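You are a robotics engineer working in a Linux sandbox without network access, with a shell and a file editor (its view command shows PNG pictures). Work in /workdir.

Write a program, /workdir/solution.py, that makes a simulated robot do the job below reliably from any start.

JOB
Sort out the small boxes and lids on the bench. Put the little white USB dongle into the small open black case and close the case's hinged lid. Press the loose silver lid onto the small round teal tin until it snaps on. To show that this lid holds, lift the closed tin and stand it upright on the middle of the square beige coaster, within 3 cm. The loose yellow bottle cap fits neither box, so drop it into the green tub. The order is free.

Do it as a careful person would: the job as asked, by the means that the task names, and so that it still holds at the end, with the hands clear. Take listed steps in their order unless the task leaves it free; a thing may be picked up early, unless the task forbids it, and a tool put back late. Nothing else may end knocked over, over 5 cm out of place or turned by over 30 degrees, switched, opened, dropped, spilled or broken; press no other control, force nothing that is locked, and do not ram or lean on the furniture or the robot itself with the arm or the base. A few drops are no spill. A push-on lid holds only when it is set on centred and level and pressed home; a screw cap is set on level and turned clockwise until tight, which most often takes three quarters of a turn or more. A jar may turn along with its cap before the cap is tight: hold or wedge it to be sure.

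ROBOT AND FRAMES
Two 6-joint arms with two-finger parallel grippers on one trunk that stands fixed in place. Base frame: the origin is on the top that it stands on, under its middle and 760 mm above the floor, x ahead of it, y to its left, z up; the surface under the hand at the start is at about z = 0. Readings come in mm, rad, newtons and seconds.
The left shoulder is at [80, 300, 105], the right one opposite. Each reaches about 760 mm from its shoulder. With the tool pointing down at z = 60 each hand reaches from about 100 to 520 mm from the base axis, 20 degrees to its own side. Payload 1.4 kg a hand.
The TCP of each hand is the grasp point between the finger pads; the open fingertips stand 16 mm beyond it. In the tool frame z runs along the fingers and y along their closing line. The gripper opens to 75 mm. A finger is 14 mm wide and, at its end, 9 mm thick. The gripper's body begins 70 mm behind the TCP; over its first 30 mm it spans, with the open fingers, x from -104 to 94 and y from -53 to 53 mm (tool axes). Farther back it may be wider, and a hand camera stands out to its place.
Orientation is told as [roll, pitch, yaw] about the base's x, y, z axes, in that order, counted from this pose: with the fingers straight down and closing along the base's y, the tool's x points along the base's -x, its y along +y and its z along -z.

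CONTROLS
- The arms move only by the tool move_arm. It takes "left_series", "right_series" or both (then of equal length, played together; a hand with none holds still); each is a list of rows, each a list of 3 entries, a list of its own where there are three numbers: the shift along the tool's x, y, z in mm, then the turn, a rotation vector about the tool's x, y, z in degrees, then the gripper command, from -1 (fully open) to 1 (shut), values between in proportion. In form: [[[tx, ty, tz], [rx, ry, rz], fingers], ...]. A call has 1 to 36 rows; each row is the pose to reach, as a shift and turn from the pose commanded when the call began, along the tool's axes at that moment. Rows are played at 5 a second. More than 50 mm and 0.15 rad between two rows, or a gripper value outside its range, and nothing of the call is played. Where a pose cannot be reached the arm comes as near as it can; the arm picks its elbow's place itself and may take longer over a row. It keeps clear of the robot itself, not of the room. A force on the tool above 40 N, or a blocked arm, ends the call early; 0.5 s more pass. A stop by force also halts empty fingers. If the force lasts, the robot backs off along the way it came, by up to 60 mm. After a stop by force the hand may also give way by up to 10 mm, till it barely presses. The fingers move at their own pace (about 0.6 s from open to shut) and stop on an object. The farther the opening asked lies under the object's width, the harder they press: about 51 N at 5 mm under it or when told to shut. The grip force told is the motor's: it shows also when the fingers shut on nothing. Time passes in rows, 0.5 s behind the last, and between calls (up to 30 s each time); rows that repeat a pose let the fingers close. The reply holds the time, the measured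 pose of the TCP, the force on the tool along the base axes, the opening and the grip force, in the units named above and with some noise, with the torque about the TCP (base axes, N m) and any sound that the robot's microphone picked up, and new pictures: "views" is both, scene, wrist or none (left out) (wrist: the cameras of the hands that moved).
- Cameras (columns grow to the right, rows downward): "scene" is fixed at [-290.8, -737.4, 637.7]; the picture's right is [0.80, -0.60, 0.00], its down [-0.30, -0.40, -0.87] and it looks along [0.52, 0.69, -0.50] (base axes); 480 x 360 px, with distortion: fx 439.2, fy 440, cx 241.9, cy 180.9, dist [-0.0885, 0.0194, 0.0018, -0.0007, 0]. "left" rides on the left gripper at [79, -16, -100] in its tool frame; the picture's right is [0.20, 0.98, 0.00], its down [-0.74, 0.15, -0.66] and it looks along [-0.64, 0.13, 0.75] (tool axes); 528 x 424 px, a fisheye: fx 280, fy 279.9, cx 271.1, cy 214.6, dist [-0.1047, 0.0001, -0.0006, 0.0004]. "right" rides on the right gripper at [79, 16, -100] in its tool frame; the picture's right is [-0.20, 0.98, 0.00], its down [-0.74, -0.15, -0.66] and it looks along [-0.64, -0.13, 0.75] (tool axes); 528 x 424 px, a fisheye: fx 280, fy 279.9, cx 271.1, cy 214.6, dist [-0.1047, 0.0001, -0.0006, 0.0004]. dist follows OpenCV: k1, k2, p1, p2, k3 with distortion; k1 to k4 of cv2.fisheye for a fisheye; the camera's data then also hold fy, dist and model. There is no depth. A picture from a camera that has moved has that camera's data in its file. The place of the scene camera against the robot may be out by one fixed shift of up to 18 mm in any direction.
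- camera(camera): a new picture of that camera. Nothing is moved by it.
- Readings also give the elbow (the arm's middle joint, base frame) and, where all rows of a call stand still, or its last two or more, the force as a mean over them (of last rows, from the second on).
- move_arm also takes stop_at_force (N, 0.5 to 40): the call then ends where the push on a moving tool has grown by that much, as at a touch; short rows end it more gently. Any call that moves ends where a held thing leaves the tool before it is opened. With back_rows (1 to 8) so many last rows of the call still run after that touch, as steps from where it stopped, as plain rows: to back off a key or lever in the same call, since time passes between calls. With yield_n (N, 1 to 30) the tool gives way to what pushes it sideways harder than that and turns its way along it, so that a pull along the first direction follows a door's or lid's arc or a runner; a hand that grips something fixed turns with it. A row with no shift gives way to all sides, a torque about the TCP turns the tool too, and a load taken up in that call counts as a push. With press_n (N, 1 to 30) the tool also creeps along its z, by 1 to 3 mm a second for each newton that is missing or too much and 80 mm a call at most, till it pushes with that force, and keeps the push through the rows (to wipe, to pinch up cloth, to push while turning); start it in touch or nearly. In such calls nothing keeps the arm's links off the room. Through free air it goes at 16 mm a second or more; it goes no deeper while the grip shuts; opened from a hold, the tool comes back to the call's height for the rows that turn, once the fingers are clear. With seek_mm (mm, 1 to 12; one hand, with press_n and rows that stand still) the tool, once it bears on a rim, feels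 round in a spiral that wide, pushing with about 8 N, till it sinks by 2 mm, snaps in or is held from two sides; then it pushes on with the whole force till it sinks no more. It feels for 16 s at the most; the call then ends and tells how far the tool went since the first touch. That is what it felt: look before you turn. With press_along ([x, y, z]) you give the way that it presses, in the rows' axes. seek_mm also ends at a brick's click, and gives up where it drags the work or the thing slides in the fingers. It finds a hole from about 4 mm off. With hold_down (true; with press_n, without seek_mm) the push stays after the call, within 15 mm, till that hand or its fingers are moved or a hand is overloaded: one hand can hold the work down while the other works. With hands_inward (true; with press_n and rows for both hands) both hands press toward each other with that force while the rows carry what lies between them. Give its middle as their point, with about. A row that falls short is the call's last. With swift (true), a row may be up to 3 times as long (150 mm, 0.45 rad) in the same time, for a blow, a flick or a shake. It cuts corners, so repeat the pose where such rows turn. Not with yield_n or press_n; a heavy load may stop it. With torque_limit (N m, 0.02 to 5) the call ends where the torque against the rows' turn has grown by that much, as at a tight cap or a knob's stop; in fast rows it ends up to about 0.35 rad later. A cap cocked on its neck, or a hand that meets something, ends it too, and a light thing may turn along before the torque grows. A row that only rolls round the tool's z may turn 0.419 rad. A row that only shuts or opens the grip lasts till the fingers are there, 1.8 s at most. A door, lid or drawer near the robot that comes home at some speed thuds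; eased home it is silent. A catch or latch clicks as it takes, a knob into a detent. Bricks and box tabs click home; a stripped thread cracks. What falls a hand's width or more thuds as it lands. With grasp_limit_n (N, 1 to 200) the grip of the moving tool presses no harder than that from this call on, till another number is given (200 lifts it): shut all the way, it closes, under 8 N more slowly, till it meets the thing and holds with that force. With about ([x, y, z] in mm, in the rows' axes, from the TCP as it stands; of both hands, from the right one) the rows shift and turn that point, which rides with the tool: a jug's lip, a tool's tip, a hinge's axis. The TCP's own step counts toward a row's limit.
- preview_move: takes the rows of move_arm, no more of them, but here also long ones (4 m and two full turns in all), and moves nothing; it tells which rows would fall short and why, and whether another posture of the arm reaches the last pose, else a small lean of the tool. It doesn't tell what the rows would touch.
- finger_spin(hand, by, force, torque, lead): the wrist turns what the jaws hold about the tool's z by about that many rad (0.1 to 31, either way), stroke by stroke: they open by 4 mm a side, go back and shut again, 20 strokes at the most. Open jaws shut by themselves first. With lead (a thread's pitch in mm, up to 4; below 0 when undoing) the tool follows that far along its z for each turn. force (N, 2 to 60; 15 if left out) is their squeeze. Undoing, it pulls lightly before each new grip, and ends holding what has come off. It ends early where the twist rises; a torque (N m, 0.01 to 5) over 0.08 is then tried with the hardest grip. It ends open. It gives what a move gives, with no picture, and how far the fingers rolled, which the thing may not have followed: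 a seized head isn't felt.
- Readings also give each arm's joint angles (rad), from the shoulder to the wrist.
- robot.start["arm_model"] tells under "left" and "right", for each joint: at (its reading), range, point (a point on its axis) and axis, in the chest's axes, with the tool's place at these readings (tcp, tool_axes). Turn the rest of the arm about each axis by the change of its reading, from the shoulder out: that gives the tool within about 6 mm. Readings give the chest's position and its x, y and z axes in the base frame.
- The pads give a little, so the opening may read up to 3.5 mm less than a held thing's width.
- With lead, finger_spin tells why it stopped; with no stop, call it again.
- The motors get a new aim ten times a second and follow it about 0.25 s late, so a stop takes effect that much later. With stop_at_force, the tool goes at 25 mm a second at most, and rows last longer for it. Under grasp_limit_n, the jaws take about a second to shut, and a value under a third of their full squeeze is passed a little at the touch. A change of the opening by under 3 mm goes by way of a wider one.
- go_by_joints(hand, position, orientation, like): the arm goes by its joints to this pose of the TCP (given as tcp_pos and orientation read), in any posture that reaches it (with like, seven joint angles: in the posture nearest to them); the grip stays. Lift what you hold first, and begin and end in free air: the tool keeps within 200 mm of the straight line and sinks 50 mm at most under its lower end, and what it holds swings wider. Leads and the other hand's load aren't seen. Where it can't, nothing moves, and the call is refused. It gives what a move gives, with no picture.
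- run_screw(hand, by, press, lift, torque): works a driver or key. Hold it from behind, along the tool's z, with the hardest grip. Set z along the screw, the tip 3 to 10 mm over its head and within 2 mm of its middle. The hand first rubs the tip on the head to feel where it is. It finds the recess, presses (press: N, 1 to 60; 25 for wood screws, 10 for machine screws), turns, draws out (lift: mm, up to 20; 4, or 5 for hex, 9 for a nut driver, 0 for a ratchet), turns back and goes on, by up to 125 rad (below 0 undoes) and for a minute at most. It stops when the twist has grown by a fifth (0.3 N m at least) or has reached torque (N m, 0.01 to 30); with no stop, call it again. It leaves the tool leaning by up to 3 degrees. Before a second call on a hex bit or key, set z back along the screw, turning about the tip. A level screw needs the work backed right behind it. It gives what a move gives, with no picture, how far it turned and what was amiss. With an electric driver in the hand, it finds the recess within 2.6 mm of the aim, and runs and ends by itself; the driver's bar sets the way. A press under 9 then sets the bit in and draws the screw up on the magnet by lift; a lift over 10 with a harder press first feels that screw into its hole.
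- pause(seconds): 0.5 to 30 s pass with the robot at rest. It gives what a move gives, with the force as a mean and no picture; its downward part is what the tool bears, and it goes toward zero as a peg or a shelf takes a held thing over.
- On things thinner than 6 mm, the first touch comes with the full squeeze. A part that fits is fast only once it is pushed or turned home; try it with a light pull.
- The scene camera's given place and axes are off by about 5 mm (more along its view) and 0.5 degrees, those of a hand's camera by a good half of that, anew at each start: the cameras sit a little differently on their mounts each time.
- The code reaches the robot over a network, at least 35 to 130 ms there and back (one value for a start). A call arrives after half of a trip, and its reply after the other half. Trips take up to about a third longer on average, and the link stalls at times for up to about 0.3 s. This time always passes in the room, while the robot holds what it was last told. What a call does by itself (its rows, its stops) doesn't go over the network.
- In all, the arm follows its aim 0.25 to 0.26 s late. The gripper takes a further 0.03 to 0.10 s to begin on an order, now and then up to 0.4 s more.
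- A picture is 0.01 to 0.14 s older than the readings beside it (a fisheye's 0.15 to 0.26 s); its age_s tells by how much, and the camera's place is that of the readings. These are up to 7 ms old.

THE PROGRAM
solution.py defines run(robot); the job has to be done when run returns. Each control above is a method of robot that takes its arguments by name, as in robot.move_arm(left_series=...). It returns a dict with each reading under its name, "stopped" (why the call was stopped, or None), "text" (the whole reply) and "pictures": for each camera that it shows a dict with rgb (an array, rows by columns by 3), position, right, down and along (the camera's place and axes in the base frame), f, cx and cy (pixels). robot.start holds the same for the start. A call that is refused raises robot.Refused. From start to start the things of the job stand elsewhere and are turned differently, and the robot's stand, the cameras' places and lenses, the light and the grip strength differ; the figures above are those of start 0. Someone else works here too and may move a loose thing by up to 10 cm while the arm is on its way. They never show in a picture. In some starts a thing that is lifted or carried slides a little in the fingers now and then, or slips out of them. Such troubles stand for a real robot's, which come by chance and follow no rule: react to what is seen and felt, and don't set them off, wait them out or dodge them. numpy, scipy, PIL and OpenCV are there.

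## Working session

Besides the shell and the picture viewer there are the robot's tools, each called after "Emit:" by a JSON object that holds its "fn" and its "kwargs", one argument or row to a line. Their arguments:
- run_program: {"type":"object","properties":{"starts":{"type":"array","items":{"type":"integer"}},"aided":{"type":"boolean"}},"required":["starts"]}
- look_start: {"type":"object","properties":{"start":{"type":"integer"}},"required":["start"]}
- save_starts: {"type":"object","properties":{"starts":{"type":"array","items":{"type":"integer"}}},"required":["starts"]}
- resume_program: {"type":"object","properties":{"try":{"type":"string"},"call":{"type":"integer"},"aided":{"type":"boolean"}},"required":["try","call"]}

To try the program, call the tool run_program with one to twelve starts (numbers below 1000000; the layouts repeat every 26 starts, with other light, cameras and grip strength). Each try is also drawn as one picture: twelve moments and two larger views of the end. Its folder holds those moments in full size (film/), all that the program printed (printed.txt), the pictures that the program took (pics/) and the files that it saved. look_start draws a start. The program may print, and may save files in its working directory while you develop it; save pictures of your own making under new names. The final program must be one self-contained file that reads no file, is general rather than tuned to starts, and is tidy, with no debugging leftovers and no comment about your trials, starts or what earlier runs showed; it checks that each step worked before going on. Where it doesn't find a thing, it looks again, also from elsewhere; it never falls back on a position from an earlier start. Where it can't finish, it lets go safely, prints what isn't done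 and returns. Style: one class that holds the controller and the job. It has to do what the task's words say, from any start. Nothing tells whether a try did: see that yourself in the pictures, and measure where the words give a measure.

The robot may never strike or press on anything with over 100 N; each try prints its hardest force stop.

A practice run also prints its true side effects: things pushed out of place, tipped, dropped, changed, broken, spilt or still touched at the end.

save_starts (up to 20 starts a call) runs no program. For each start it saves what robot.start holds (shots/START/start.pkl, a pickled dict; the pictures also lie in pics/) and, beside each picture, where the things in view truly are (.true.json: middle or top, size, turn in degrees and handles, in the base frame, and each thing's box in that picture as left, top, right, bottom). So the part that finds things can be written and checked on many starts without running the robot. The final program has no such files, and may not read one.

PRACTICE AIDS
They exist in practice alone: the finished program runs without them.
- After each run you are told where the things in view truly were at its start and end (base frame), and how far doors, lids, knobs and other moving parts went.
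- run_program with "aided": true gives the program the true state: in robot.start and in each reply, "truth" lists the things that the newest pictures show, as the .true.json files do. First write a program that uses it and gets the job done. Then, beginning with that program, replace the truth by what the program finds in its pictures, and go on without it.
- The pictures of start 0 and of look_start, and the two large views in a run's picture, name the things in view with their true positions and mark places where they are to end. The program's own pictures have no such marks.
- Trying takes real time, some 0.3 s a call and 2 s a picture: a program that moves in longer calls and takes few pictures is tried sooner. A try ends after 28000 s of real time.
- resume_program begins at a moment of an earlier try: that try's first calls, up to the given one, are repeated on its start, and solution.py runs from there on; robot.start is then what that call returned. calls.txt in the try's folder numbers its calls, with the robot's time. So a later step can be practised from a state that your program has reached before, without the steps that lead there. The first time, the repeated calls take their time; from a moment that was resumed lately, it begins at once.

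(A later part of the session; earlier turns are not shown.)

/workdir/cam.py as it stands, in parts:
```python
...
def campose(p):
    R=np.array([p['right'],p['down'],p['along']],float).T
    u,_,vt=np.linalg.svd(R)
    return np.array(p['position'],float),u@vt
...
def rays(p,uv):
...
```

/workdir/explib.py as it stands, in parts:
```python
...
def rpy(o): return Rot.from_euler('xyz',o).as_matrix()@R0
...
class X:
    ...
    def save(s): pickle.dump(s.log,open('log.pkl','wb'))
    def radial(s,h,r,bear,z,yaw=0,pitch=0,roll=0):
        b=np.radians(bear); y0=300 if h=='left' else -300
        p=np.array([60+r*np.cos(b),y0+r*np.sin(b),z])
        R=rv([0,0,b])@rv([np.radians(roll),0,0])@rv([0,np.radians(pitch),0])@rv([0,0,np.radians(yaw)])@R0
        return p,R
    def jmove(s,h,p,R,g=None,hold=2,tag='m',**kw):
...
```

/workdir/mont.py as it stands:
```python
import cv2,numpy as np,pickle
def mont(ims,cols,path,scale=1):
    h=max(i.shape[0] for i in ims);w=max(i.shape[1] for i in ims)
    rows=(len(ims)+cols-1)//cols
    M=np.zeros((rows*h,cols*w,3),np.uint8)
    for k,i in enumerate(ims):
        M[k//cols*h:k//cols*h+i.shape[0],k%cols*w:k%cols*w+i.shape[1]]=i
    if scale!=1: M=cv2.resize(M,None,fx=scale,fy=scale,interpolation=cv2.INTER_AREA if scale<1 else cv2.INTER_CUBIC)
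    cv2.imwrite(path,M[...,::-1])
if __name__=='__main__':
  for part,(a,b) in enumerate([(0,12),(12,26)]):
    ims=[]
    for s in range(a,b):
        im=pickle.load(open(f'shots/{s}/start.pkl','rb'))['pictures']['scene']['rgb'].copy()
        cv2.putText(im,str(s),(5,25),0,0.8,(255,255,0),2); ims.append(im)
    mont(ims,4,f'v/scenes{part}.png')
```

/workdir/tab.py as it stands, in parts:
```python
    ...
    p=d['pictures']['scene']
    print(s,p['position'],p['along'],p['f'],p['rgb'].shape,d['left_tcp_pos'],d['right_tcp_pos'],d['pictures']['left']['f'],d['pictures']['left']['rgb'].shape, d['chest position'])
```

View /workdir/v/a.png

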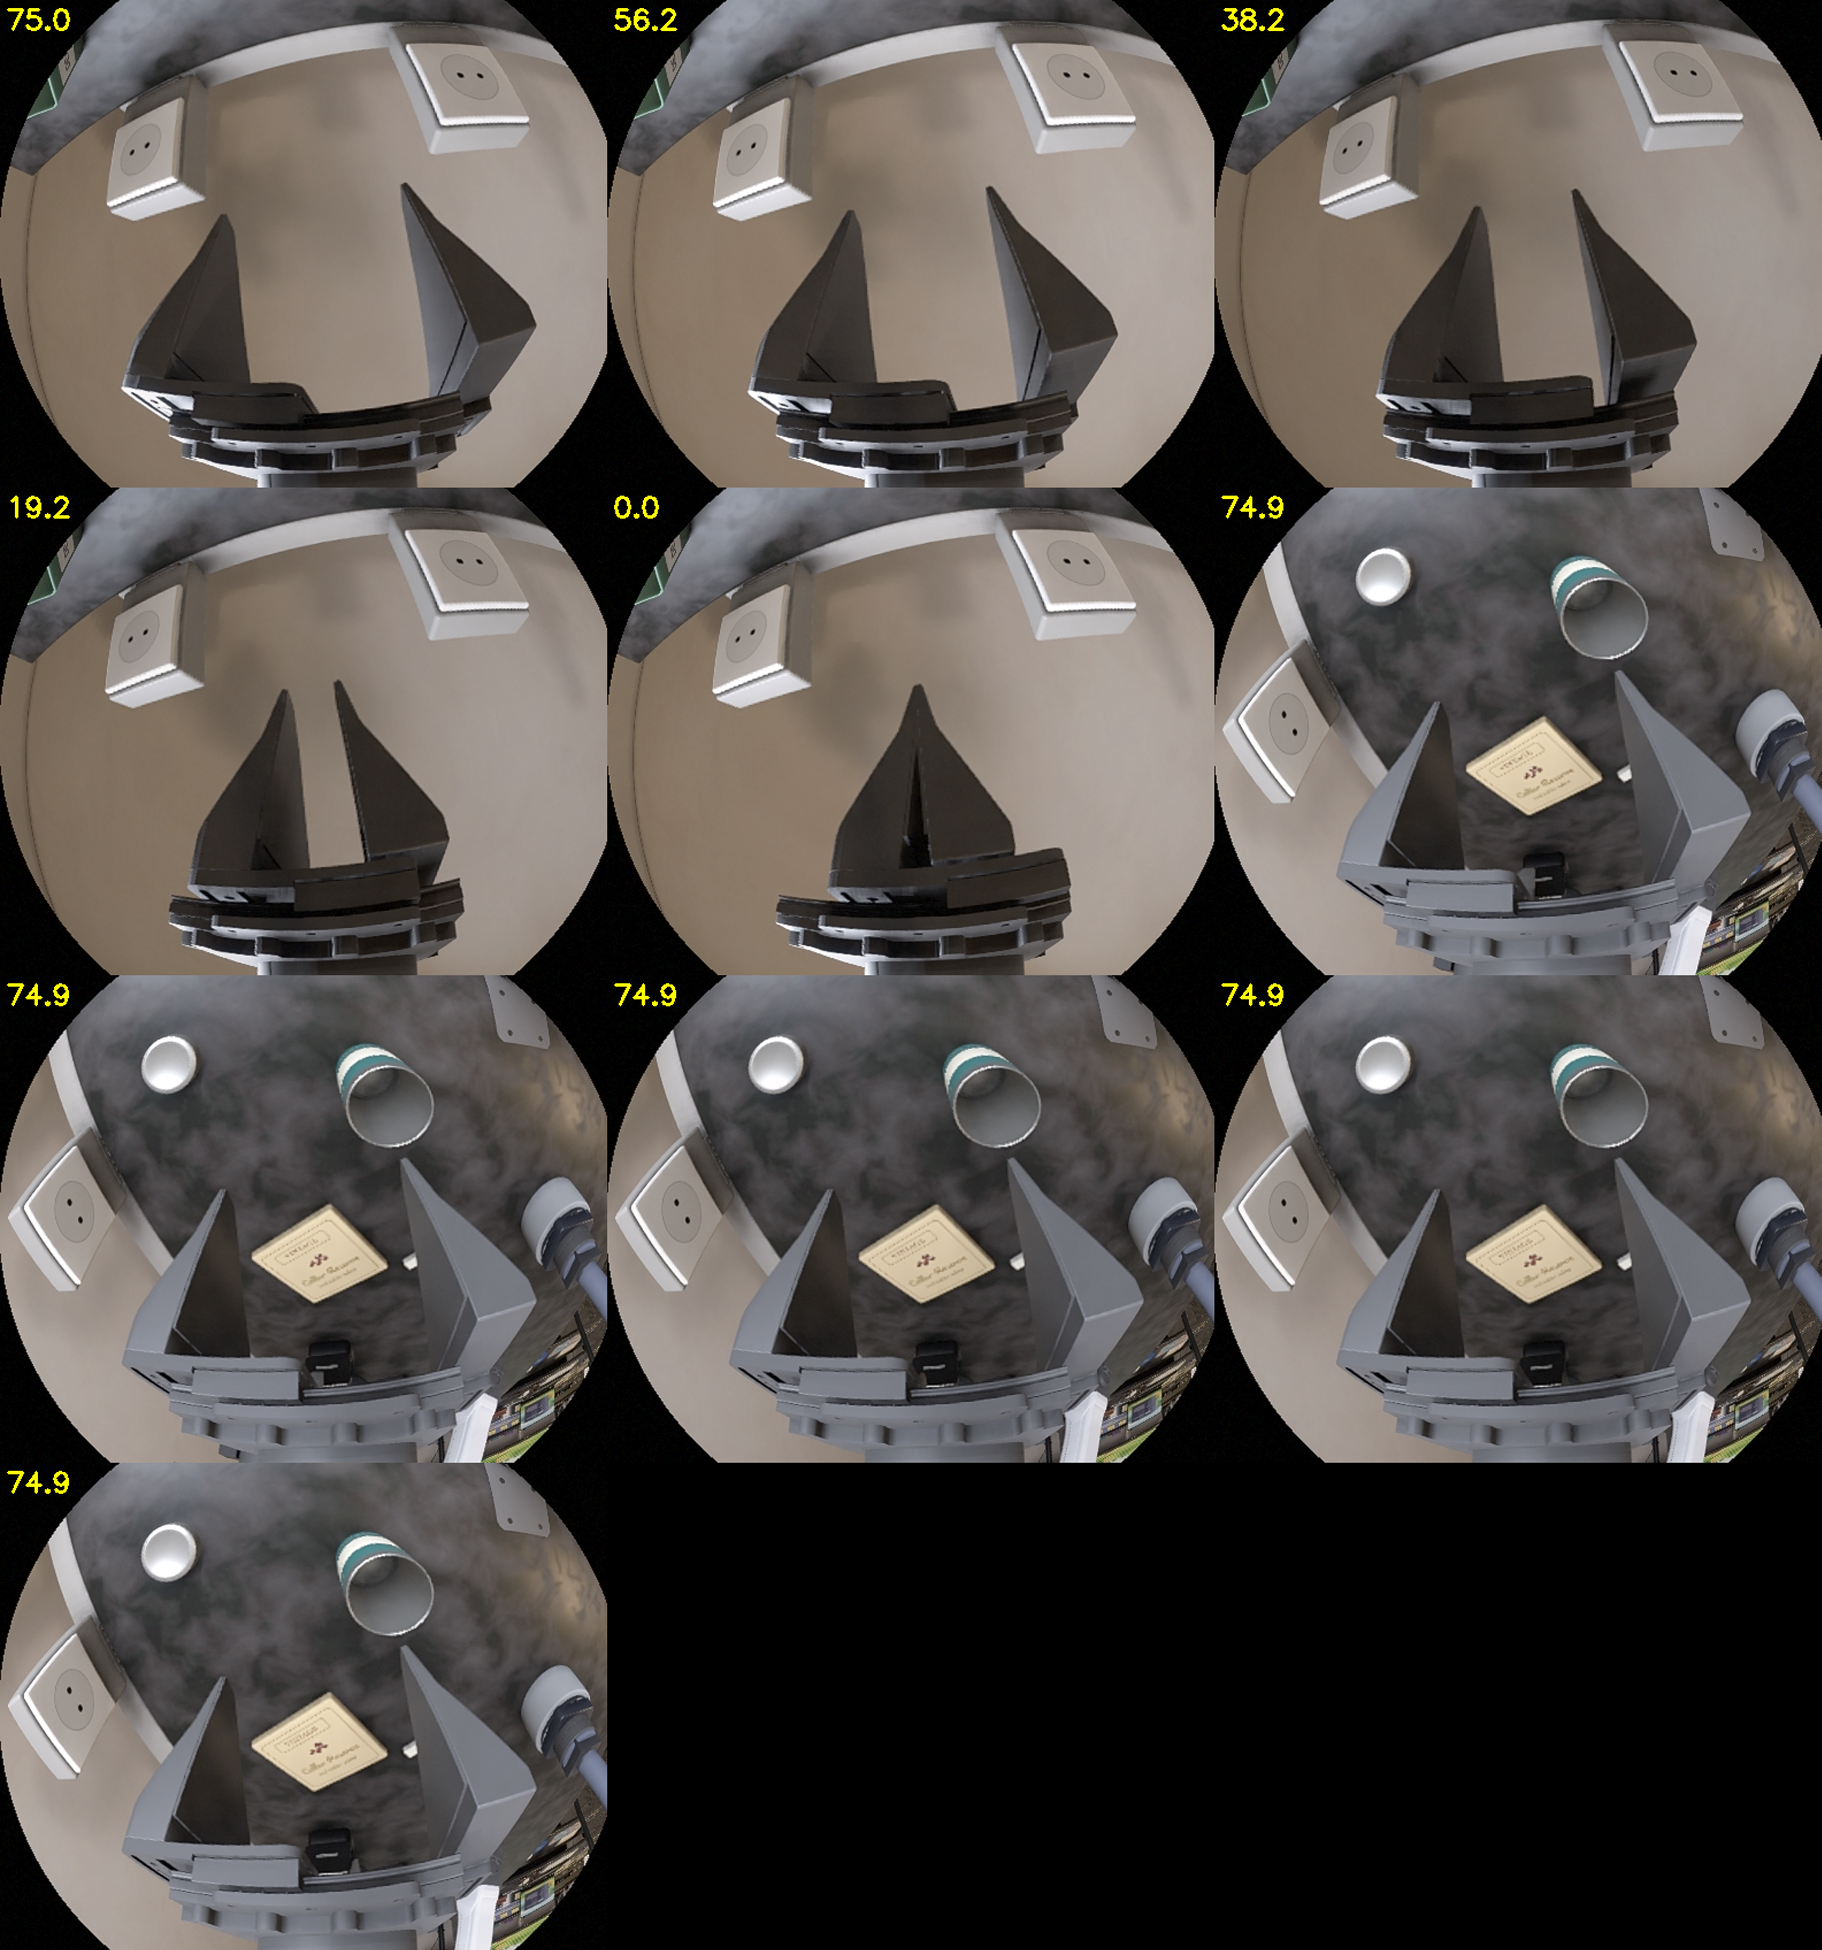

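```bash
cd /workdir; ls runs/006_start4/film; python3 - <<'E'
import pickle
from mont import *
L=pickle.load(open('runs/006_start4/log.pkl','rb'))
for t,r in L[-10:]:
    print(t,r['left_joint angles'],r['left_tcp_pos'],r['stopped'],[(k,v) for k,v in r.items() if 'reach' in k or 'allow' in k])
ims=[]
G=[r for t,r in L if t=='gap']
for i,c in((0,'right'),(3,'right')):
    p=G[i]['pictures'][c]
    im=(255*(p['rgb']/255.)**.55).astype(np.uint8)[140:424,80:490]
    im=cv2.resize(im,None,fx=3,fy=3,interpolation=cv2.INTER_CUBIC)
    for u in range(100,490,50): cv2.line(im,((u-80)*3+1,0),((u-80)*3+1,12),(255,0,0)); cv2.putText(im,str(u),((u-80)*3,25),0,.5,(255,0,0))
    for u in range(150,424,50): cv2.line(im,(0,(u-140)*3+1),(12,(u-140)*3+1),(255,0,0)); cv2.putText(im,str(u),(14,(u-140)*3),0,.5,(255,0,0))
    ims.append(im)
mont(ims,1,'v/a.png')
E
```

```text
00_0s.png
01_6s.png
02_23s.png
03_29s.png
04_35s.png
05_42s.png
06_58s.png
07_64s.png
08_71s.png
09_77s.png
10_94s.png
11_95s.png
m [0.663, 0.368, 0.0, 1.45, 1.316, 1.567, 0.543] [306.7, 77.9, 108.8] None [("left joints allow a turn about the tool's z of", [1.396, -1.571])]
other [0.663, 0.368, 0.0, 1.45, 1.316, 1.567, 0.543] [306.8, 77.9, 108.8] None [("right joints allow a turn about the tool's z of", [3.142, -1.222])]
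m [0.663, 0.372, 0.0, 1.445, 1.323, 1.571, 0.545] [306.6, 78.4, 108.8] None [("left joints allow a turn about the tool's z of", [1.396, -1.571])]
other [0.663, 0.372, 0.0, 1.445, 1.323, 1.571, 0.545] [306.7, 78.4, 108.8] None [("right joints allow a turn about the tool's z of", [3.142, -1.222])]
m [0.827, 0.335, 0.0, 1.496, 1.314, 1.571, -0.801] [305.1, 80.4, 109.2] None [('left hand out of reach, approached as far as the arm can', 'row 12 (row 12: the arm would meet the other arm; short by 2.0 mm and 0.052 rad)'), ("left joints allow a turn about the tool's z of", [0.0, -2.967])]
other [0.827, 0.335, 0.0, 1.496, 1.314, 1.571, -0.801] [305.1, 80.3, 109.3] None [("right joints allow a turn about the tool's z of", [0.0, -1.222])]
m [0.827, 0.335, 0.0, 1.494, 1.314, 1.571, -0.806] [305.5, 80.2, 109.7] None [('left hand out of reach, approached as far as the arm can', 'row 1 (row 1: the arm would meet the other arm; short by 1.0 mm and 0.07 rad)'), ("left joints allow a turn about the tool's z of", [0.0, -2.967])]
other [0.827, 0.333, 0.0, 1.496, 1.314, 1.571, -0.806] [305.4, 80.2, 109.7] None [("right joints allow a turn about the tool's z of", [0.0, -1.222])]
m [0.604, 0.171, 0.0, 1.7, 1.271, 1.571, 1.785] [304.2, 79.5, 109.4] None [("left joints allow a turn about the tool's z of", [2.793, -0.175])]
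other [0.604, 0.171, 0.0, 1.702, 1.271, 1.571, 1.785] [304.1, 79.6, 109.4] None [("right joints allow a turn about the tool's z of", [3.142, -1.222])]
```

View /workdir/v/a.png

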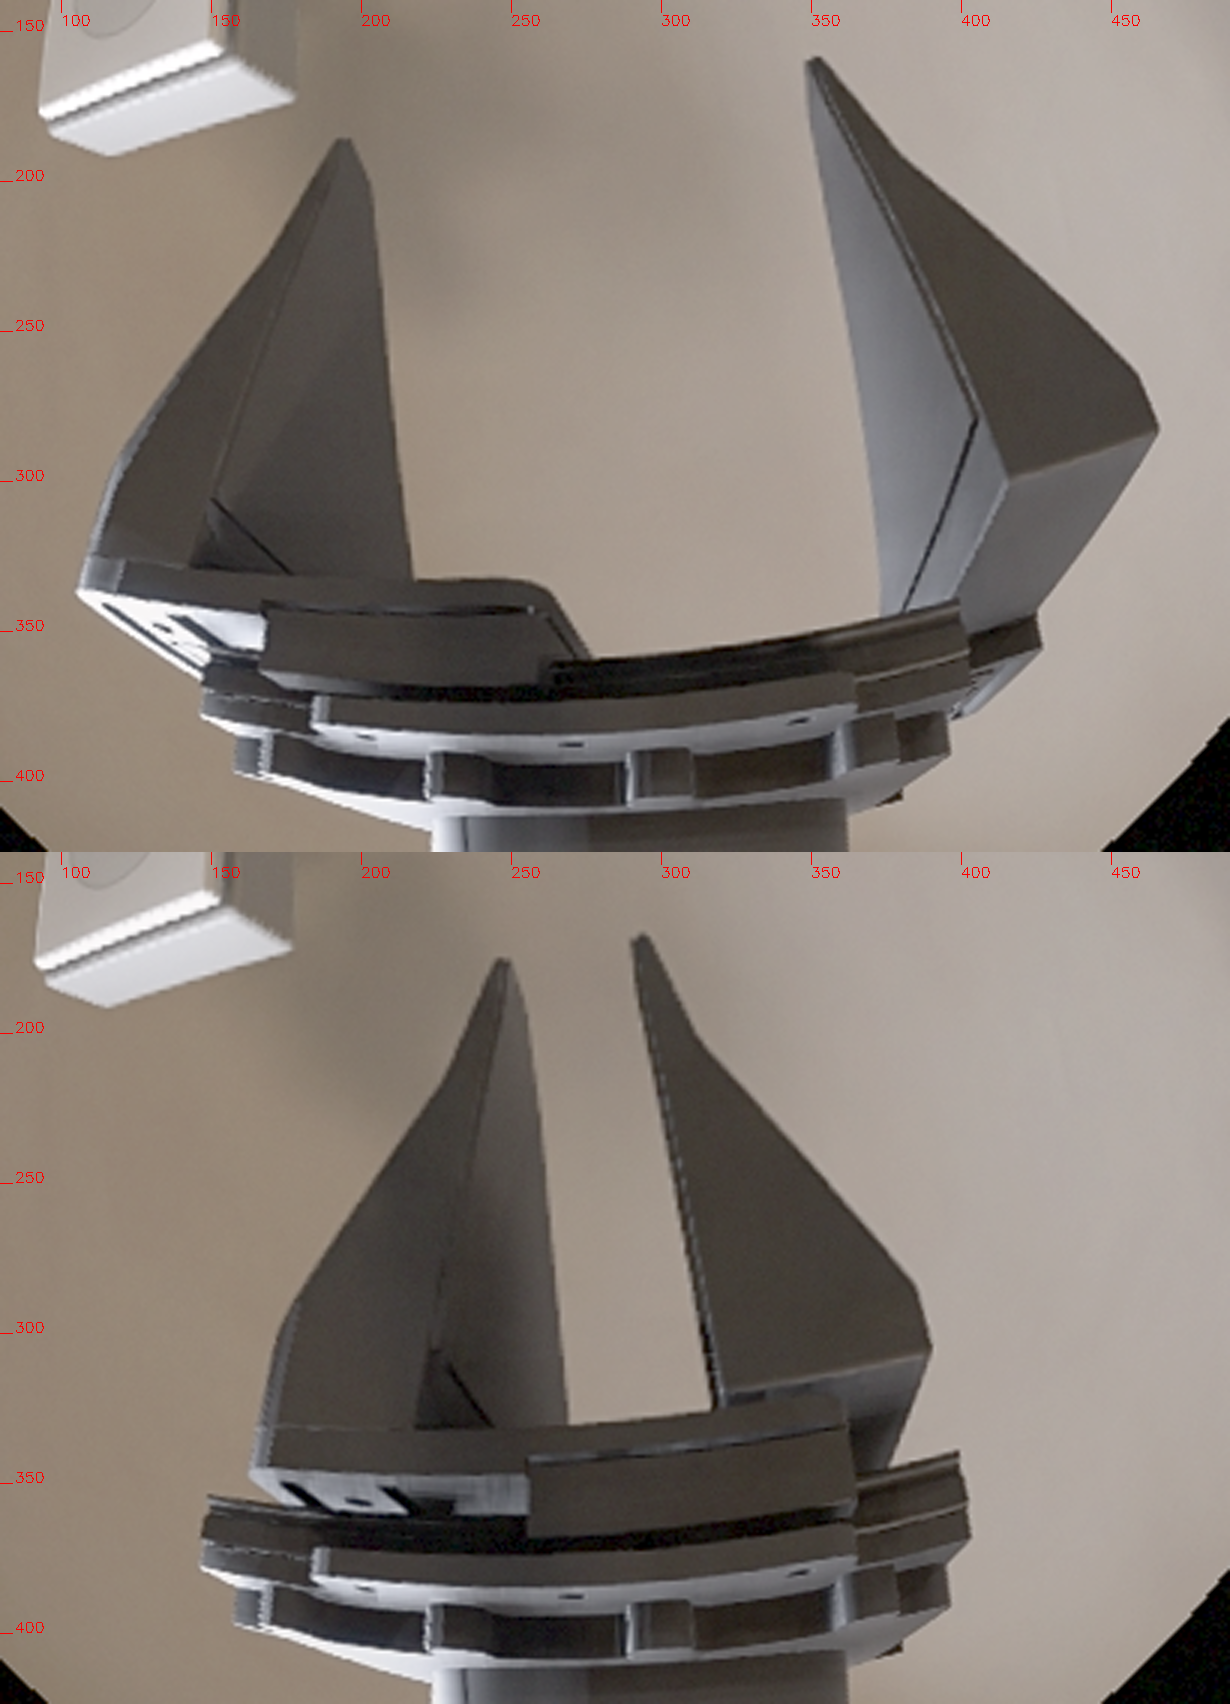

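View /workdir/runs/006_start4/film.png

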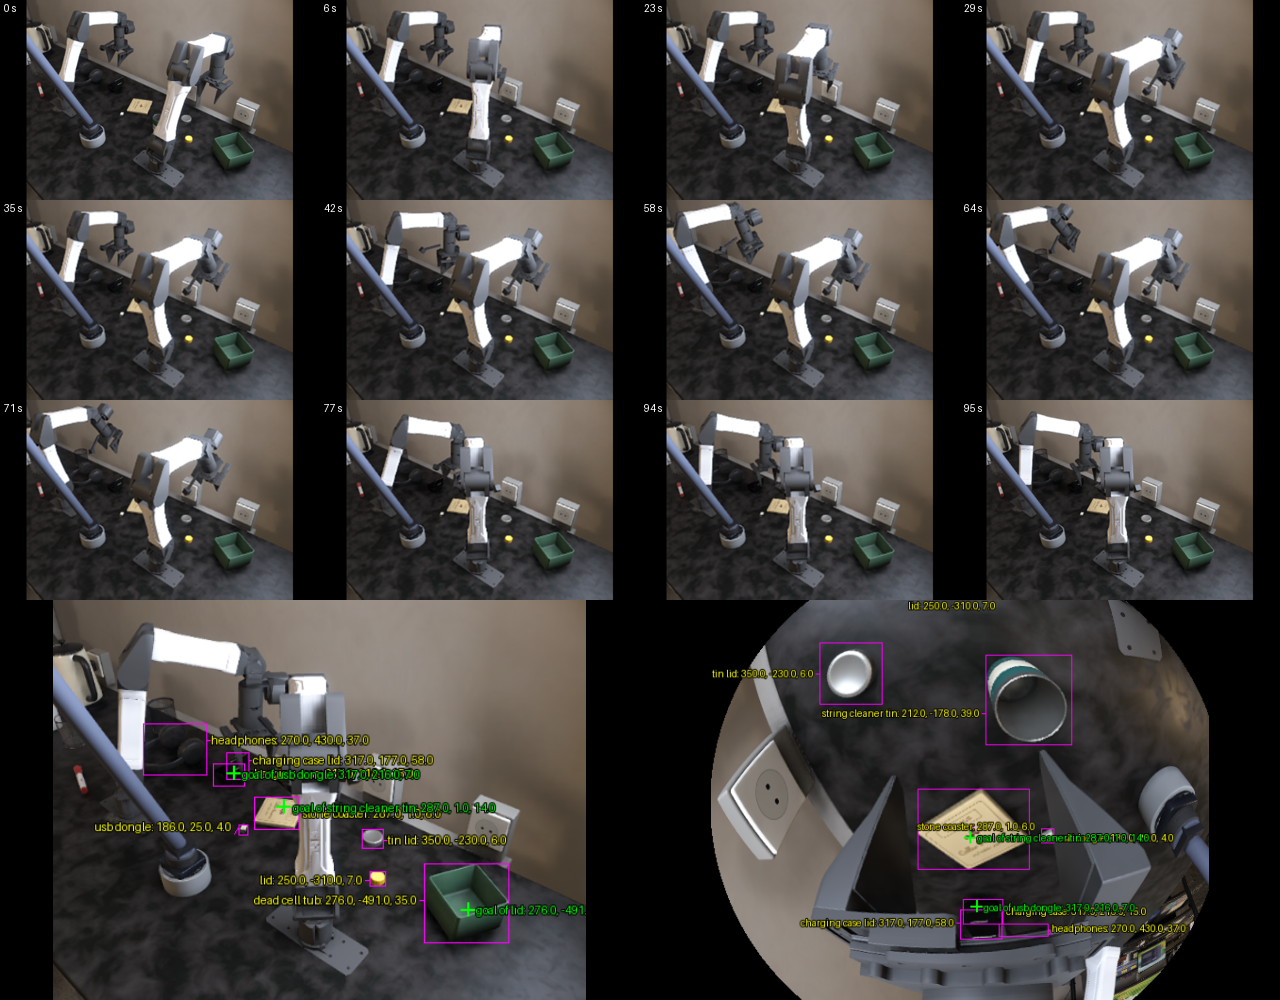

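```bash
cd /workdir; python3 - <<'E'
import pickle
from cam import *
from explib import *
L=pickle.load(open('runs/006_start4/log.pkl','rb'))
G=[r for t,r in L if t=='gap']
r=G[0];p=r['pictures']['right'];C,R=campose(p);T=rpy(r['right_orientation']);tp=np.array(r['right_tcp_pos'])
c=T.T@(C-tp);Rc=T.T@R;print(c,Rc)
def px(X,Y): return np.array([80+(X-1)/3,140+(Y%852-1)/3])
def tri(a,b,sg):
    d1=Rc@rays(p,px(*a));d2=Rc@rays(p,px(*b));o1=c-[0,sg*37.5,0];o2=c-[0,sg*9.6,0]
    t=np.linalg.lstsq(np.c_[d1,-d2],o2-o1,rcond=None)[0]
    return (o1+t[0]*d1+o2+t[1]*d2)/2,np.linalg.norm(o1+t[0]*d1-o2-t[1]*d2)
for n,a,b in [('tip',(815,58),(641,935)),('kink',(895,152),(697,1040)),('k1',(1138,375),(917,1288)),('k2',(1158,428),(931,1350)),('in',(1010,478),(722,1392))]: print('+y',n,*tri(a,b,1))
for n,a,b in [('tip',(345,140),(503,960)),('kink',(270,255),(445,1080)),('k1',(118,460),(292,1310)),('base',(78,592),(251,1472)),('in',(190,565),(416,1426)),('plate',(535,583),(835,1398))]: print('-y',n,*tri(a,b,-1))
def plane(a,y):
    d=Rc@rays(p,px(*a)); return c+d*(y-c[1])/d[1]
for a in [(345,140),(358,152),(372,195),(385,330),(412,575),(300,225),(213,497)]: print('inner -y',plane(a,-37.5))
for a in [(808,62),(810,110),(840,330),(882,610),(976,420)]: print('inner +y',plane(a,37.5))
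E
```

```text
[  78.38   16.   -100.74] [[-0.2  -0.74 -0.64]
 [ 0.98 -0.15 -0.13]
 [ 0.   -0.66  0.76]]
+y tip [10.32  2.73 10.26] 0.13724938952518514
+y kink [  8.75   8.29 -14.72] 0.7167280312324579
+y k1 [  9.78  25.99 -59.14] 0.04922503698225091
+y k2 [  9.67  25.79 -66.39] 0.006263500275287166
+y in [ 11.38   5.72 -67.36] 0.06293578931206936
-y tip [ 9.35 -0.46 11.66] 0.06707871662037847
-y kink [  9.32  -6.77 -15.72] 0.26974827676874963
-y k1 [ 10.95 -20.46 -53.42] 0.056710460045782396
-y base [  9.07 -22.97 -73.33] 0.2085218922165167
-y in [ 10.19  -4.08 -67.73] 0.09021658606639194
-y plate [  8.52  35.21 -68.6 ] 0.16282184278696854
inner -y [  9.9 -37.5  10.7]
inner -y [  5.17 -37.5   13.6 ]
inner -y [ -3.11 -37.5   11.75]
inner -y [-18.44 -37.5   -6.63]
inner -y [-42.93 -37.5  -42.3 ]
inner -y [ 13.23 -37.5  -14.75]
inner -y [ 13.9  -37.5  -60.54]
inner +y [14.28 37.5   2.83]
inner +y [ 5.25 37.5   3.45]
inner +y [-22.38  37.5  -17.3 ]
inner +y [-38.05  37.5  -60.07]
inner +y [ 22.1   37.5  -66.43]
```

```bash
cd /workdir; cat > e4.py <<'E'
SURVEY=[(230,-25,150,0,0,0),(200,15,150,0,0,0),(200,55,150,0,0,0),(310,55,150,60,0,0),(330,30,145,-70,0,0),(330,10,150,75,0,-20),(320,-10,150,-20,0,0)]
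def run(robot):
    x=X(robot)
    try:
        for h,sg in(('right',1),('left',-1)):
            p,R=x.radial(h,300,0,250,0,-50)
            x.jmove(h,p,R,hold=3,tag='wall',views='wrist')
            for (r_,b,z,yaw,pitch,roll) in SURVEY:
                p,R=x.radial(h,r_,b*sg,z,yaw*sg,pitch,roll*sg)
                x.jmove(h,p,R,tag='view',views='wrist')
            p,R=x.radial(h,220,-20*sg,160); x.jmove(h,p,R)
    finally:
        x.save()
E
cat explib.py e4.py > solution.py
```

```text
(no output)
```

Emit:
{"fn": "run_program", "kwargs": {
  "starts": [27,28,29,31,32,34,37,39,42,43,47,51]
}}

```text
start 27: the program ran to its end; ended at 53 s after 18 calls; force stops 0; side effects: none; picture: runs/007_start27/film.png
truly, at the start (base frame, mm): usb dongle middle [226.0, 19.0, 4.0], turned 0.0 degrees; charging case middle [357.0, 141.0, 15.0], turned 26.0 degrees; charging case lid middle [340.0, 176.0, 58.0], turned to 100.0 degrees (shut 0.0, open 100.0); string cleaner tin middle [171.0, -145.0, 39.0], turned 157.0 degrees; stone coaster middle [359.0, -4.0, 6.0], turned 126.0 degrees; lid middle [250.0, -310.0, 7.0], turned 0.0 degrees; dead cell tub middle [314.0, -422.0, 35.0], turned -63.0 degrees; tin lid middle [350.0, -230.0, 6.0], turned 0.0 degrees; headphones middle [270.0, 430.0, 37.0], turned 80.0 degrees; pen pot middle [380.0, 590.0, 49.0], turned 0.0 degrees; marker pen middle [50.0, 530.0, 9.0], turned 70.0 degrees
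truly, at the end (base frame, mm): usb dongle middle [226.0, 19.0, 4.0], turned 0.0 degrees; charging case middle [357.0, 141.0, 15.0], turned 26.0 degrees; charging case lid middle [340.0, 176.0, 58.0], turned to 100.0 degrees (shut 0.0, open 100.0); string cleaner tin middle [171.0, -145.0, 39.0], turned 157.0 degrees; stone coaster middle [359.0, -4.0, 6.0], turned 126.0 degrees; lid middle [250.0, -310.0, 7.0], turned 0.0 degrees; dead cell tub middle [314.0, -422.0, 35.0], turned -63.0 degrees; headphones middle [270.0, 430.0, 37.0], turned 80.0 degrees; tin lid middle [350.0, -230.0, 6.0], turned 0.0 degrees; pen pot middle [380.0, 590.0, 49.0], turned 0.0 degrees; marker pen middle [50.0, 530.0, 9.0], turned 70.0 degrees; tumbler middle [150.0, 750.0, 46.0], turned 0.0 degrees
truly, parts that move: charging case lid turns from 0 (shut) to 100 (open) degrees: 100 at the start, 100 to 100 on the way, 100 at the end

start 28: the program ran to its end; ended at 53 s after 18 calls; force stops 0; side effects: none; picture: runs/007_start28/film.png
truly, at the start (base frame, mm): usb dongle middle [215.0, 114.0, 4.0], turned -116.0 degrees; charging case middle [261.0, 215.0, 15.0], turned -102.0 degrees; charging case lid middle [300.0, 207.0, 58.0], turned to 100.0 degrees (shut 0.0, open 100.0); string cleaner tin middle [136.0, -74.0, 39.0], turned -92.0 degrees; stone coaster middle [238.0, -81.0, 6.0], turned -16.0 degrees; lid middle [250.0, -310.0, 7.0], turned 0.0 degrees; dead cell tub middle [324.0, -425.0, 35.0], turned -150.0 degrees; tin lid middle [350.0, -230.0, 6.0], turned 0.0 degrees; headphones middle [270.0, 430.0, 37.0], turned 80.0 degrees; pen pot middle [380.0, 590.0, 49.0], turned 0.0 degrees; marker pen middle [50.0, 530.0, 9.0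], turned 70.0 degrees
truly, at the end (base frame, mm): usb dongle middle [215.0, 114.0, 4.0], turned -116.0 degrees; charging case middle [261.0, 215.0, 15.0], turned -102.0 degrees; charging case lid middle [300.0, 207.0, 58.0], turned to 100.0 degrees (shut 0.0, open 100.0); string cleaner tin middle [136.0, -74.0, 39.0], turned -92.0 degrees; stone coaster middle [238.0, -81.0, 6.0], turned -16.0 degrees; lid middle [250.0, -310.0, 7.0], turned 0.0 degrees; dead cell tub middle [324.0, -425.0, 35.0], turned -150.0 degrees; headphones middle [270.0, 430.0, 37.0], turned 80.0 degrees; tin lid middle [350.0, -230.0, 6.0], turned 0.0 degrees; pen pot middle [380.0, 590.0, 49.0], turned 0.0 degrees; marker pen middle [50.0, 530.0, 9.0], turned 70.0 degrees; tumbler middle [150.0, 750.0, 46.0], turned 0.0 degrees
truly, parts that move: charging case lid turns from 0 (shut) to 100 (open) degrees: 100 at the start, 100 to 100 on the way, 100 at the end

start 29: the program ran to its end; ended at 53 s after 18 calls; force stops 0; side effects: none; picture: runs/007_start29/film.png
truly, at the start (base frame, mm): usb dongle middle [117.0, 91.0, 4.0], turned -27.0 degrees; charging case middle [284.0, 328.0, 15.0], turned -119.0 degrees; charging case lid middle [318.0, 309.0, 58.0], turned to 100.0 degrees (shut 0.0, open 100.0); string cleaner tin middle [118.0, -103.0, 39.0], turned 141.0 degrees; stone coaster middle [246.0, 71.0, 6.0], turned 174.0 degrees; lid middle [250.0, -210.0, 7.0], turned 0.0 degrees; dead cell tub middle [319.0, -305.0, 35.0], turned -12.0 degrees; tin lid middle [350.0, -130.0, 6.0], turned 0.0 degrees; headphones middle [270.0, 530.0, 37.0], turned 80.0 degrees; pen pot middle [380.0, 690.0, 49.0], turned 0.0 degrees
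truly, at the end (base frame, mm): usb dongle middle [117.0, 91.0, 4.0], turned -27.0 degrees; charging case middle [284.0, 328.0, 15.0], turned -119.0 degrees; charging case lid middle [318.0, 309.0, 58.0], turned to 100.0 degrees (shut 0.0, open 100.0); string cleaner tin middle [118.0, -103.0, 39.0], turned 141.0 degrees; stone coaster middle [246.0, 71.0, 6.0], turned 174.0 degrees; lid middle [250.0, -210.0, 7.0], turned 0.0 degrees; dead cell tub middle [319.0, -305.0, 35.0], turned -12.0 degrees; headphones middle [270.0, 530.0, 37.0], turned 80.0 degrees; tin lid middle [350.0, -130.0, 6.0], turned 0.0 degrees; pen pot middle [380.0, 690.0, 49.0], turned 0.0 degrees; marker pen middle [50.0, 630.0, 9.0], turned 70.0 degrees
truly, parts that move: charging case lid turns from 0 (shut) to 100 (open) degrees: 100 at the start, 100 to 100 on the way, 100 at the end

start 31: the program ran to its end; ended at 53 s after 18 calls; force stops 0; side effects: none; picture: runs/007_start31/film.png
truly, at the start (base frame, mm): usb dongle middle [131.0, 91.0, 4.0], turned 122.0 degrees; charging case middle [355.0, 189.0, 15.0], turned 56.0 degrees; charging case lid middle [322.0, 211.0, 58.0], turned to 100.0 degrees (shut 0.0, open 100.0); string cleaner tin middle [256.0, 72.0, 39.0], turned 75.0 degrees; stone coaster middle [382.0, 14.0, 6.0], turned 34.0 degrees; lid middle [250.0, -210.0, 7.0], turned 0.0 degrees; dead cell tub middle [383.0, -246.0, 35.0], turned 178.0 degrees; tin lid middle [350.0, -130.0, 6.0], turned 0.0 degrees; headphones middle [270.0, 530.0, 37.0], turned 80.0 degrees; pen pot middle [380.0, 690.0, 49.0], turned 0.0 degrees
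truly, at the end (base frame, mm): usb dongle middle [131.0, 91.0, 4.0], turned 122.0 degrees; charging case middle [355.0, 189.0, 15.0], turned 56.0 degrees; charging case lid middle [322.0, 211.0, 58.0], turned to 100.0 degrees (shut 0.0, open 100.0); stone coaster middle [382.0, 14.0, 6.0], turned 34.0 degrees; lid middle [250.0, -210.0, 7.0], turned 0.0 degrees; dead cell tub middle [355.0, -313.0, 35.0], turned 177.0 degrees; headphones middle [270.0, 530.0, 37.0], turned 80.0 degrees; tin lid middle [350.0, -130.0, 6.0], turned 0.0 degrees; pen pot middle [380.0, 690.0, 49.0], turned 0.0 degrees; marker pen middle [50.0, 630.0, 9.0], turned 70.0 degrees
truly, parts that move: charging case lid turns from 0 (shut) to 100 (open) degrees: 100 at the start, 100 to 100 on the way, 100 at the end

start 32: the program ran to its end; ended at 53 s after 18 calls; force stops 0; side effects: none; picture: runs/007_start32/film.png
truly, at the start (base frame, mm): usb dongle middle [158.0, 127.0, 4.0], turned -134.0 degrees; charging case middle [237.0, 219.0, 15.0], turned -102.0 degrees; charging case lid middle [276.0, 211.0, 58.0], turned to 100.0 degrees (shut 0.0, open 100.0); string cleaner tin middle [143.0, -90.0, 39.0], turned -3.0 degrees; stone coaster middle [344.0, 72.0, 6.0], turned -10.0 degrees; lid middle [250.0, -210.0, 7.0], turned 0.0 degrees; dead cell tub middle [355.0, -261.0, 35.0], turned -61.0 degrees; tin lid middle [350.0, -130.0, 6.0], turned 0.0 degrees; headphones middle [270.0, 530.0, 37.0], turned 80.0 degrees; pen pot middle [380.0, 690.0, 49.0], turned 0.0 degrees
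truly, at the end (base frame, mm): usb dongle middle [158.0, 127.0, 4.0], turned -134.0 degrees; charging case middle [237.0, 219.0, 15.0], turned -102.0 degrees; charging case lid middle [276.0, 211.0, 58.0], turned to 100.0 degrees (shut 0.0, open 100.0); string cleaner tin middle [143.0, -90.0, 39.0], turned -3.0 degrees; stone coaster middle [344.0, 72.0, 6.0], turned -10.0 degrees; lid middle [250.0, -210.0, 7.0], turned 0.0 degrees; dead cell tub middle [355.0, -261.0, 35.0], turned -61.0 degrees; headphones middle [270.0, 530.0, 37.0], turned 80.0 degrees; tin lid middle [350.0, -130.0, 6.0], turned 0.0 degrees; pen pot middle [380.0, 690.0, 49.0], turned 0.0 degrees; marker pen middle [50.0, 630.0, 9.0], turned 70.0 degrees
truly, parts that move: charging case lid turns from 0 (shut) to 100 (open) degrees: 100 at the start, 100 to 100 on the way, 100 at the end

start 34: the program ran to its end; ended at 54 s after 18 calls; force stops 0; side effects: none; picture: runs/007_start34/film.png
truly, at the start (base frame, mm): usb dongle middle [172.0, 227.0, 4.0], turned 21.0 degrees; charging case middle [386.0, 268.0, 15.0], turned -139.0 degrees; charging case lid middle [412.0, 238.0, 58.0], turned to 100.0 degrees (shut 0.0, open 100.0); string cleaner tin middle [142.0, 13.0, 39.0], turned -127.0 degrees; stone coaster middle [281.0, 147.0, 6.0], turned 79.0 degrees; lid middle [250.0, -110.0, 7.0], turned 0.0 degrees; dead cell tub middle [321.0, -301.0, 35.0], turned 151.0 degrees; tin lid middle [350.0, -30.0, 6.0], turned 0.0 degrees; headphones middle [270.0, 630.0, 37.0], turned 80.0 degrees
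truly, at the end (base frame, mm): usb dongle middle [172.0, 227.0, 4.0], turned 21.0 degrees; charging case middle [386.0, 268.0, 15.0], turned -139.0 degrees; charging case lid middle [412.0, 238.0, 58.0], turned to 100.0 degrees (shut 0.0, open 100.0); string cleaner tin middle [142.0, 13.0, 39.0], turned -127.0 degrees; stone coaster middle [281.0, 147.0, 6.0], turned 79.0 degrees; lid middle [250.0, -110.0, 7.0], turned 0.0 degrees; dead cell tub middle [321.0, -301.0, 35.0], turned 151.0 degrees; headphones middle [270.0, 630.0, 37.0], turned 80.0 degrees; tin lid middle [350.0, -30.0, 6.0], turned 0.0 degrees; marker pen middle [50.0, 730.0, 9.0], turned 70.0 degrees; pen pot middle [380.0, 790.0, 49.0], turned 0.0 degrees
truly, parts that move: charging case lid turns from 0 (shut) to 100 (open) degrees: 100 at the start, 100 to 100 on the way, 100 at the end

start 37: the program ran to its end; ended at 53 s after 18 calls; force stops 0; side effects: none; picture: runs/007_start37/film.png
truly, at the start (base frame, mm): usb dongle middle [118.0, -33.0, 4.0], turned 17.0 degrees; charging case middle [359.0, 103.0, 15.0], turned -170.0 degrees; charging case lid middle [366.0, 64.0, 58.0], turned to 100.0 degrees (shut 0.0, open 100.0); string cleaner tin middle [169.0, -204.0, 39.0], turned 23.0 degrees; stone coaster middle [336.0, -88.0, 6.0], turned -71.0 degrees; lid middle [250.0, -310.0, 7.0], turned 0.0 degrees; dead cell tub middle [365.0, -486.0, 35.0], turned -84.0 degrees; tin lid middle [350.0, -230.0, 6.0], turned 0.0 degrees; headphones middle [270.0, 430.0, 37.0], turned 80.0 degrees; pen pot middle [380.0, 590.0, 49.0], turned 0.0 degrees
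truly, at the end (base frame, mm): usb dongle middle [118.0, -33.0, 4.0], turned 17.0 degrees; charging case middle [359.0, 103.0, 15.0], turned -170.0 degrees; charging case lid middle [366.0, 64.0, 58.0], turned to 100.0 degrees (shut 0.0, open 100.0); string cleaner tin middle [169.0, -204.0, 39.0], turned 23.0 degrees; stone coaster middle [336.0, -88.0, 6.0], turned -71.0 degrees; lid middle [250.0, -310.0, 7.0], turned 0.0 degrees; dead cell tub middle [365.0, -486.0, 35.0], turned -84.0 degrees; headphones middle [270.0, 430.0, 37.0], turned 80.0 degrees; tin lid middle [350.0, -230.0, 6.0], turned 0.0 degrees; pen pot middle [380.0, 590.0, 49.0], turned 0.0 degrees; marker pen middle [50.0, 530.0, 9.0], turned 70.0 degrees; tumbler middle [150.0, 750.0, 46.0], turned 0.0 degrees
truly, parts that move: charging case lid turns from 0 (shut) to 100 (open) degrees: 100 at the start, 100 to 100 on the way, 100 at the end

start 39: the program ran to its end; ended at 53 s after 18 calls; force stops 0; side effects: none; picture: runs/007_start39/film.png
truly, at the start (base frame, mm): usb dongle middle [157.0, 110.0, 4.0], turned 32.0 degrees; charging case middle [313.0, 160.0, 15.0], turned -34.0 degrees; charging case lid middle [335.0, 193.0, 58.0], turned to 100.0 degrees (shut 0.0, open 100.0); string cleaner tin middle [116.0, 27.0, 39.0], turned 131.0 degrees; stone coaster middle [360.0, -10.0, 6.0], turned 143.0 degrees; lid middle [250.0, -210.0, 7.0], turned 0.0 degrees; dead cell tub middle [323.0, -392.0, 35.0], turned -5.0 degrees; tin lid middle [350.0, -130.0, 6.0], turned 0.0 degrees; headphones middle [270.0, 530.0, 37.0], turned 80.0 degrees; pen pot middle [380.0, 690.0, 49.0], turned 0.0 degrees
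truly, at the end (base frame, mm): usb dongle middle [157.0, 110.0, 4.0], turned 32.0 degrees; charging case middle [313.0, 160.0, 15.0], turned -34.0 degrees; charging case lid middle [335.0, 193.0, 58.0], turned to 100.0 degrees (shut 0.0, open 100.0); string cleaner tin middle [116.0, 27.0, 39.0], turned 131.0 degrees; stone coaster middle [360.0, -10.0, 6.0], turned 143.0 degrees; lid middle [250.0, -210.0, 7.0], turned 0.0 degrees; dead cell tub middle [323.0, -392.0, 35.0], turned -5.0 degrees; headphones middle [270.0, 530.0, 37.0], turned 80.0 degrees; tin lid middle [350.0, -130.0, 6.0], turned 0.0 degrees; pen pot middle [380.0, 690.0, 49.0], turned 0.0 degrees; marker pen middle [50.0, 630.0, 9.0], turned 70.0 degrees
truly, parts that move: charging case lid turns from 0 (shut) to 100 (open) degrees: 100 at the start, 100 to 100 on the way, 100 at the end

start 42: the program ran to its end; ended at 53 s after 18 calls; force stops 0; side effects: none; picture: runs/007_start42/film.png
truly, at the start (base frame, mm): usb dongle middle [190.0, 32.0, 4.0], turned -103.0 degrees; charging case middle [426.0, 182.0, 15.0], turned -33.0 degrees; charging case lid middle [448.0, 215.0, 58.0], turned to 100.0 degrees (shut 0.0, open 100.0); string cleaner tin middle [200.0, -114.0, 39.0], turned 93.0 degrees; stone coaster middle [240.0, 112.0, 6.0], turned -91.0 degrees; lid middle [250.0, -210.0, 7.0], turned 0.0 degrees; dead cell tub middle [255.0, -317.0, 35.0], turned -126.0 degrees; tin lid middle [350.0, -130.0, 6.0], turned 0.0 degrees; headphones middle [270.0, 530.0, 37.0], turned 80.0 degrees; pen pot middle [380.0, 690.0, 49.0], turned 0.0 degrees
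truly, at the end (base frame, mm): usb dongle middle [190.0, 32.0, 4.0], turned -103.0 degrees; charging case middle [426.0, 182.0, 15.0], turned -33.0 degrees; charging case lid middle [448.0, 215.0, 58.0], turned to 100.0 degrees (shut 0.0, open 100.0); string cleaner tin middle [200.0, -114.0, 39.0], turned 93.0 degrees; stone coaster middle [240.0, 112.0, 6.0], turned -91.0 degrees; lid middle [250.0, -210.0, 7.0], turned 0.0 degrees; dead cell tub middle [255.0, -317.0, 35.0], turned -126.0 degrees; headphones middle [270.0, 530.0, 37.0], turned 80.0 degrees; tin lid middle [350.0, -130.0, 6.0], turned 0.0 degrees; pen pot middle [380.0, 690.0, 49.0], turned 0.0 degrees; marker pen middle [50.0, 630.0, 9.0], turned 70.0 degrees
truly, parts that move: charging case lid turns from 0 (shut) to 100 (open) degrees: 100 at the start, 100 to 100 on the way, 100 at the end

start 43: the program ran to its end; ended at 53 s after 18 calls; force stops 0; side effects: none; picture: runs/007_start43/film.png
truly, at the start (base frame, mm): usb dongle middle [165.0, 112.0, 4.0], turned -64.0 degrees; charging case middle [431.0, 217.0, 15.0], turned 75.0 degrees; charging case lid middle [393.0, 227.0, 58.0], turned to 100.0 degrees (shut 0.0, open 100.0); string cleaner tin middle [143.0, -150.0, 39.0], turned -53.0 degrees; stone coaster middle [304.0, -9.0, 6.0], turned -61.0 degrees; lid middle [250.0, -210.0, 7.0], turned 0.0 degrees; dead cell tub middle [355.0, -323.0, 35.0], turned 15.0 degrees; tin lid middle [350.0, -130.0, 6.0], turned 0.0 degrees; headphones middle [270.0, 530.0, 37.0], turned 80.0 degrees; pen pot middle [380.0, 690.0, 49.0], turned 0.0 degrees
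truly, at the end (base frame, mm): usb dongle middle [165.0, 112.0, 4.0], turned -64.0 degrees; charging case middle [431.0, 217.0, 15.0], turned 75.0 degrees; charging case lid middle [393.0, 227.0, 58.0], turned to 100.0 degrees (shut 0.0, open 100.0); string cleaner tin middle [143.0, -150.0, 39.0], turned -53.0 degrees; stone coaster middle [304.0, -9.0, 6.0], turned -61.0 degrees; lid middle [250.0, -210.0, 7.0], turned 0.0 degrees; dead cell tub middle [355.0, -323.0, 35.0], turned 15.0 degrees; headphones middle [270.0, 530.0, 37.0], turned 80.0 degrees; tin lid middle [350.0, -130.0, 6.0], turned 0.0 degrees; pen pot middle [380.0, 690.0, 49.0], turned 0.0 degrees; marker pen middle [50.0, 630.0, 9.0], turned 70.0 degrees
truly, parts that move: charging case lid turns from 0 (shut) to 100 (open) degrees: 100 at the start, 100 to 100 on the way, 100 at the end

start 47: the program ran to its end; ended at 53 s after 18 calls; force stops 0; side effects: none; picture: runs/007_start47/film.png
truly, at the start (base frame, mm): usb dongle middle [318.0, 181.0, 4.0], turned -136.0 degrees; charging case middle [238.0, 150.0, 15.0], turned -66.0 degrees; charging case lid middle [274.0, 166.0, 58.0], turned to 100.0 degrees (shut 0.0, open 100.0); string cleaner tin middle [171.0, 37.0, 39.0], turned 84.0 degrees; stone coaster middle [401.0, -36.0, 6.0], turned 161.0 degrees; lid middle [250.0, -260.0, 7.0], turned 0.0 degrees; dead cell tub middle [266.0, -410.0, 35.0], turned -94.0 degrees; tin lid middle [350.0, -180.0, 6.0], turned 0.0 degrees; headphones middle [270.0, 480.0, 37.0], turned 80.0 degrees; pen pot middle [380.0, 640.0, 49.0], turned 0.0 degrees
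truly, at the end (base frame, mm): usb dongle middle [318.0, 181.0, 4.0], turned -136.0 degrees; charging case middle [238.0, 150.0, 15.0], turned -66.0 degrees; charging case lid middle [274.0, 166.0, 58.0], turned to 100.0 degrees (shut 0.0, open 100.0); string cleaner tin middle [171.0, 37.0, 39.0], turned 84.0 degrees; stone coaster middle [401.0, -36.0, 6.0], turned 161.0 degrees; lid middle [250.0, -260.0, 7.0], turned 0.0 degrees; dead cell tub middle [266.0, -410.0, 35.0], turned -94.0 degrees; headphones middle [270.0, 480.0, 37.0], turned 80.0 degrees; tin lid middle [350.0, -180.0, 6.0], turned 0.0 degrees; pen pot middle [380.0, 640.0, 49.0], turned 0.0 degrees; marker pen middle [50.0, 580.0, 9.0], turned 70.0 degrees
truly, parts that move: charging case lid turns from 0 (shut) to 100 (open) degrees: 100 at the start, 100 to 100 on the way, 100 at the end

start 51: the program ran to its end; ended at 53 s after 18 calls; force stops 0; side effects: none; picture: runs/007_start51/film.png
truly, at the start (base frame, mm): usb dongle middle [337.0, 226.0, 4.0], turned 157.0 degrees; charging case middle [404.0, 359.0, 15.0], turned -70.0 degrees; charging case lid middle [441.0, 372.0, 58.0], turned to 100.0 degrees (shut 0.0, open 100.0); string cleaner tin middle [164.0, 97.0, 39.0], turned 154.0 degrees; stone coaster middle [390.0, 78.0, 6.0], turned 27.0 degrees; lid middle [250.0, -110.0, 7.0], turned 0.0 degrees; dead cell tub middle [275.0, -255.0, 35.0], turned -116.0 degrees; tin lid middle [350.0, -30.0, 6.0], turned 0.0 degrees; headphones middle [270.0, 630.0, 37.0], turned 80.0 degrees
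truly, at the end (base frame, mm): usb dongle middle [337.0, 226.0, 4.0], turned 157.0 degrees; charging case middle [404.0, 359.0, 15.0], turned -70.0 degrees; charging case lid middle [441.0, 372.0, 58.0], turned to 100.0 degrees (shut 0.0, open 100.0); string cleaner tin middle [164.0, 97.0, 39.0], turned 154.0 degrees; stone coaster middle [390.0, 78.0, 6.0], turned 27.0 degrees; lid middle [250.0, -110.0, 7.0], turned 0.0 degrees; dead cell tub middle [275.0, -255.0, 35.0], turned -116.0 degrees; headphones middle [270.0, 630.0, 37.0], turned 80.0 degrees; tin lid middle [350.0, -30.0, 6.0], turned 0.0 degrees; pen pot middle [380.0, 790.0, 49.0], turned 0.0 degrees; marker pen middle [50.0, 730.0, 9.0], turned 70.0 degrees
truly, parts that move: charging case lid turns from 0 (shut) to 100 (open) degrees: 100 at the start, 100 to 100 on the way, 100 at the end
```

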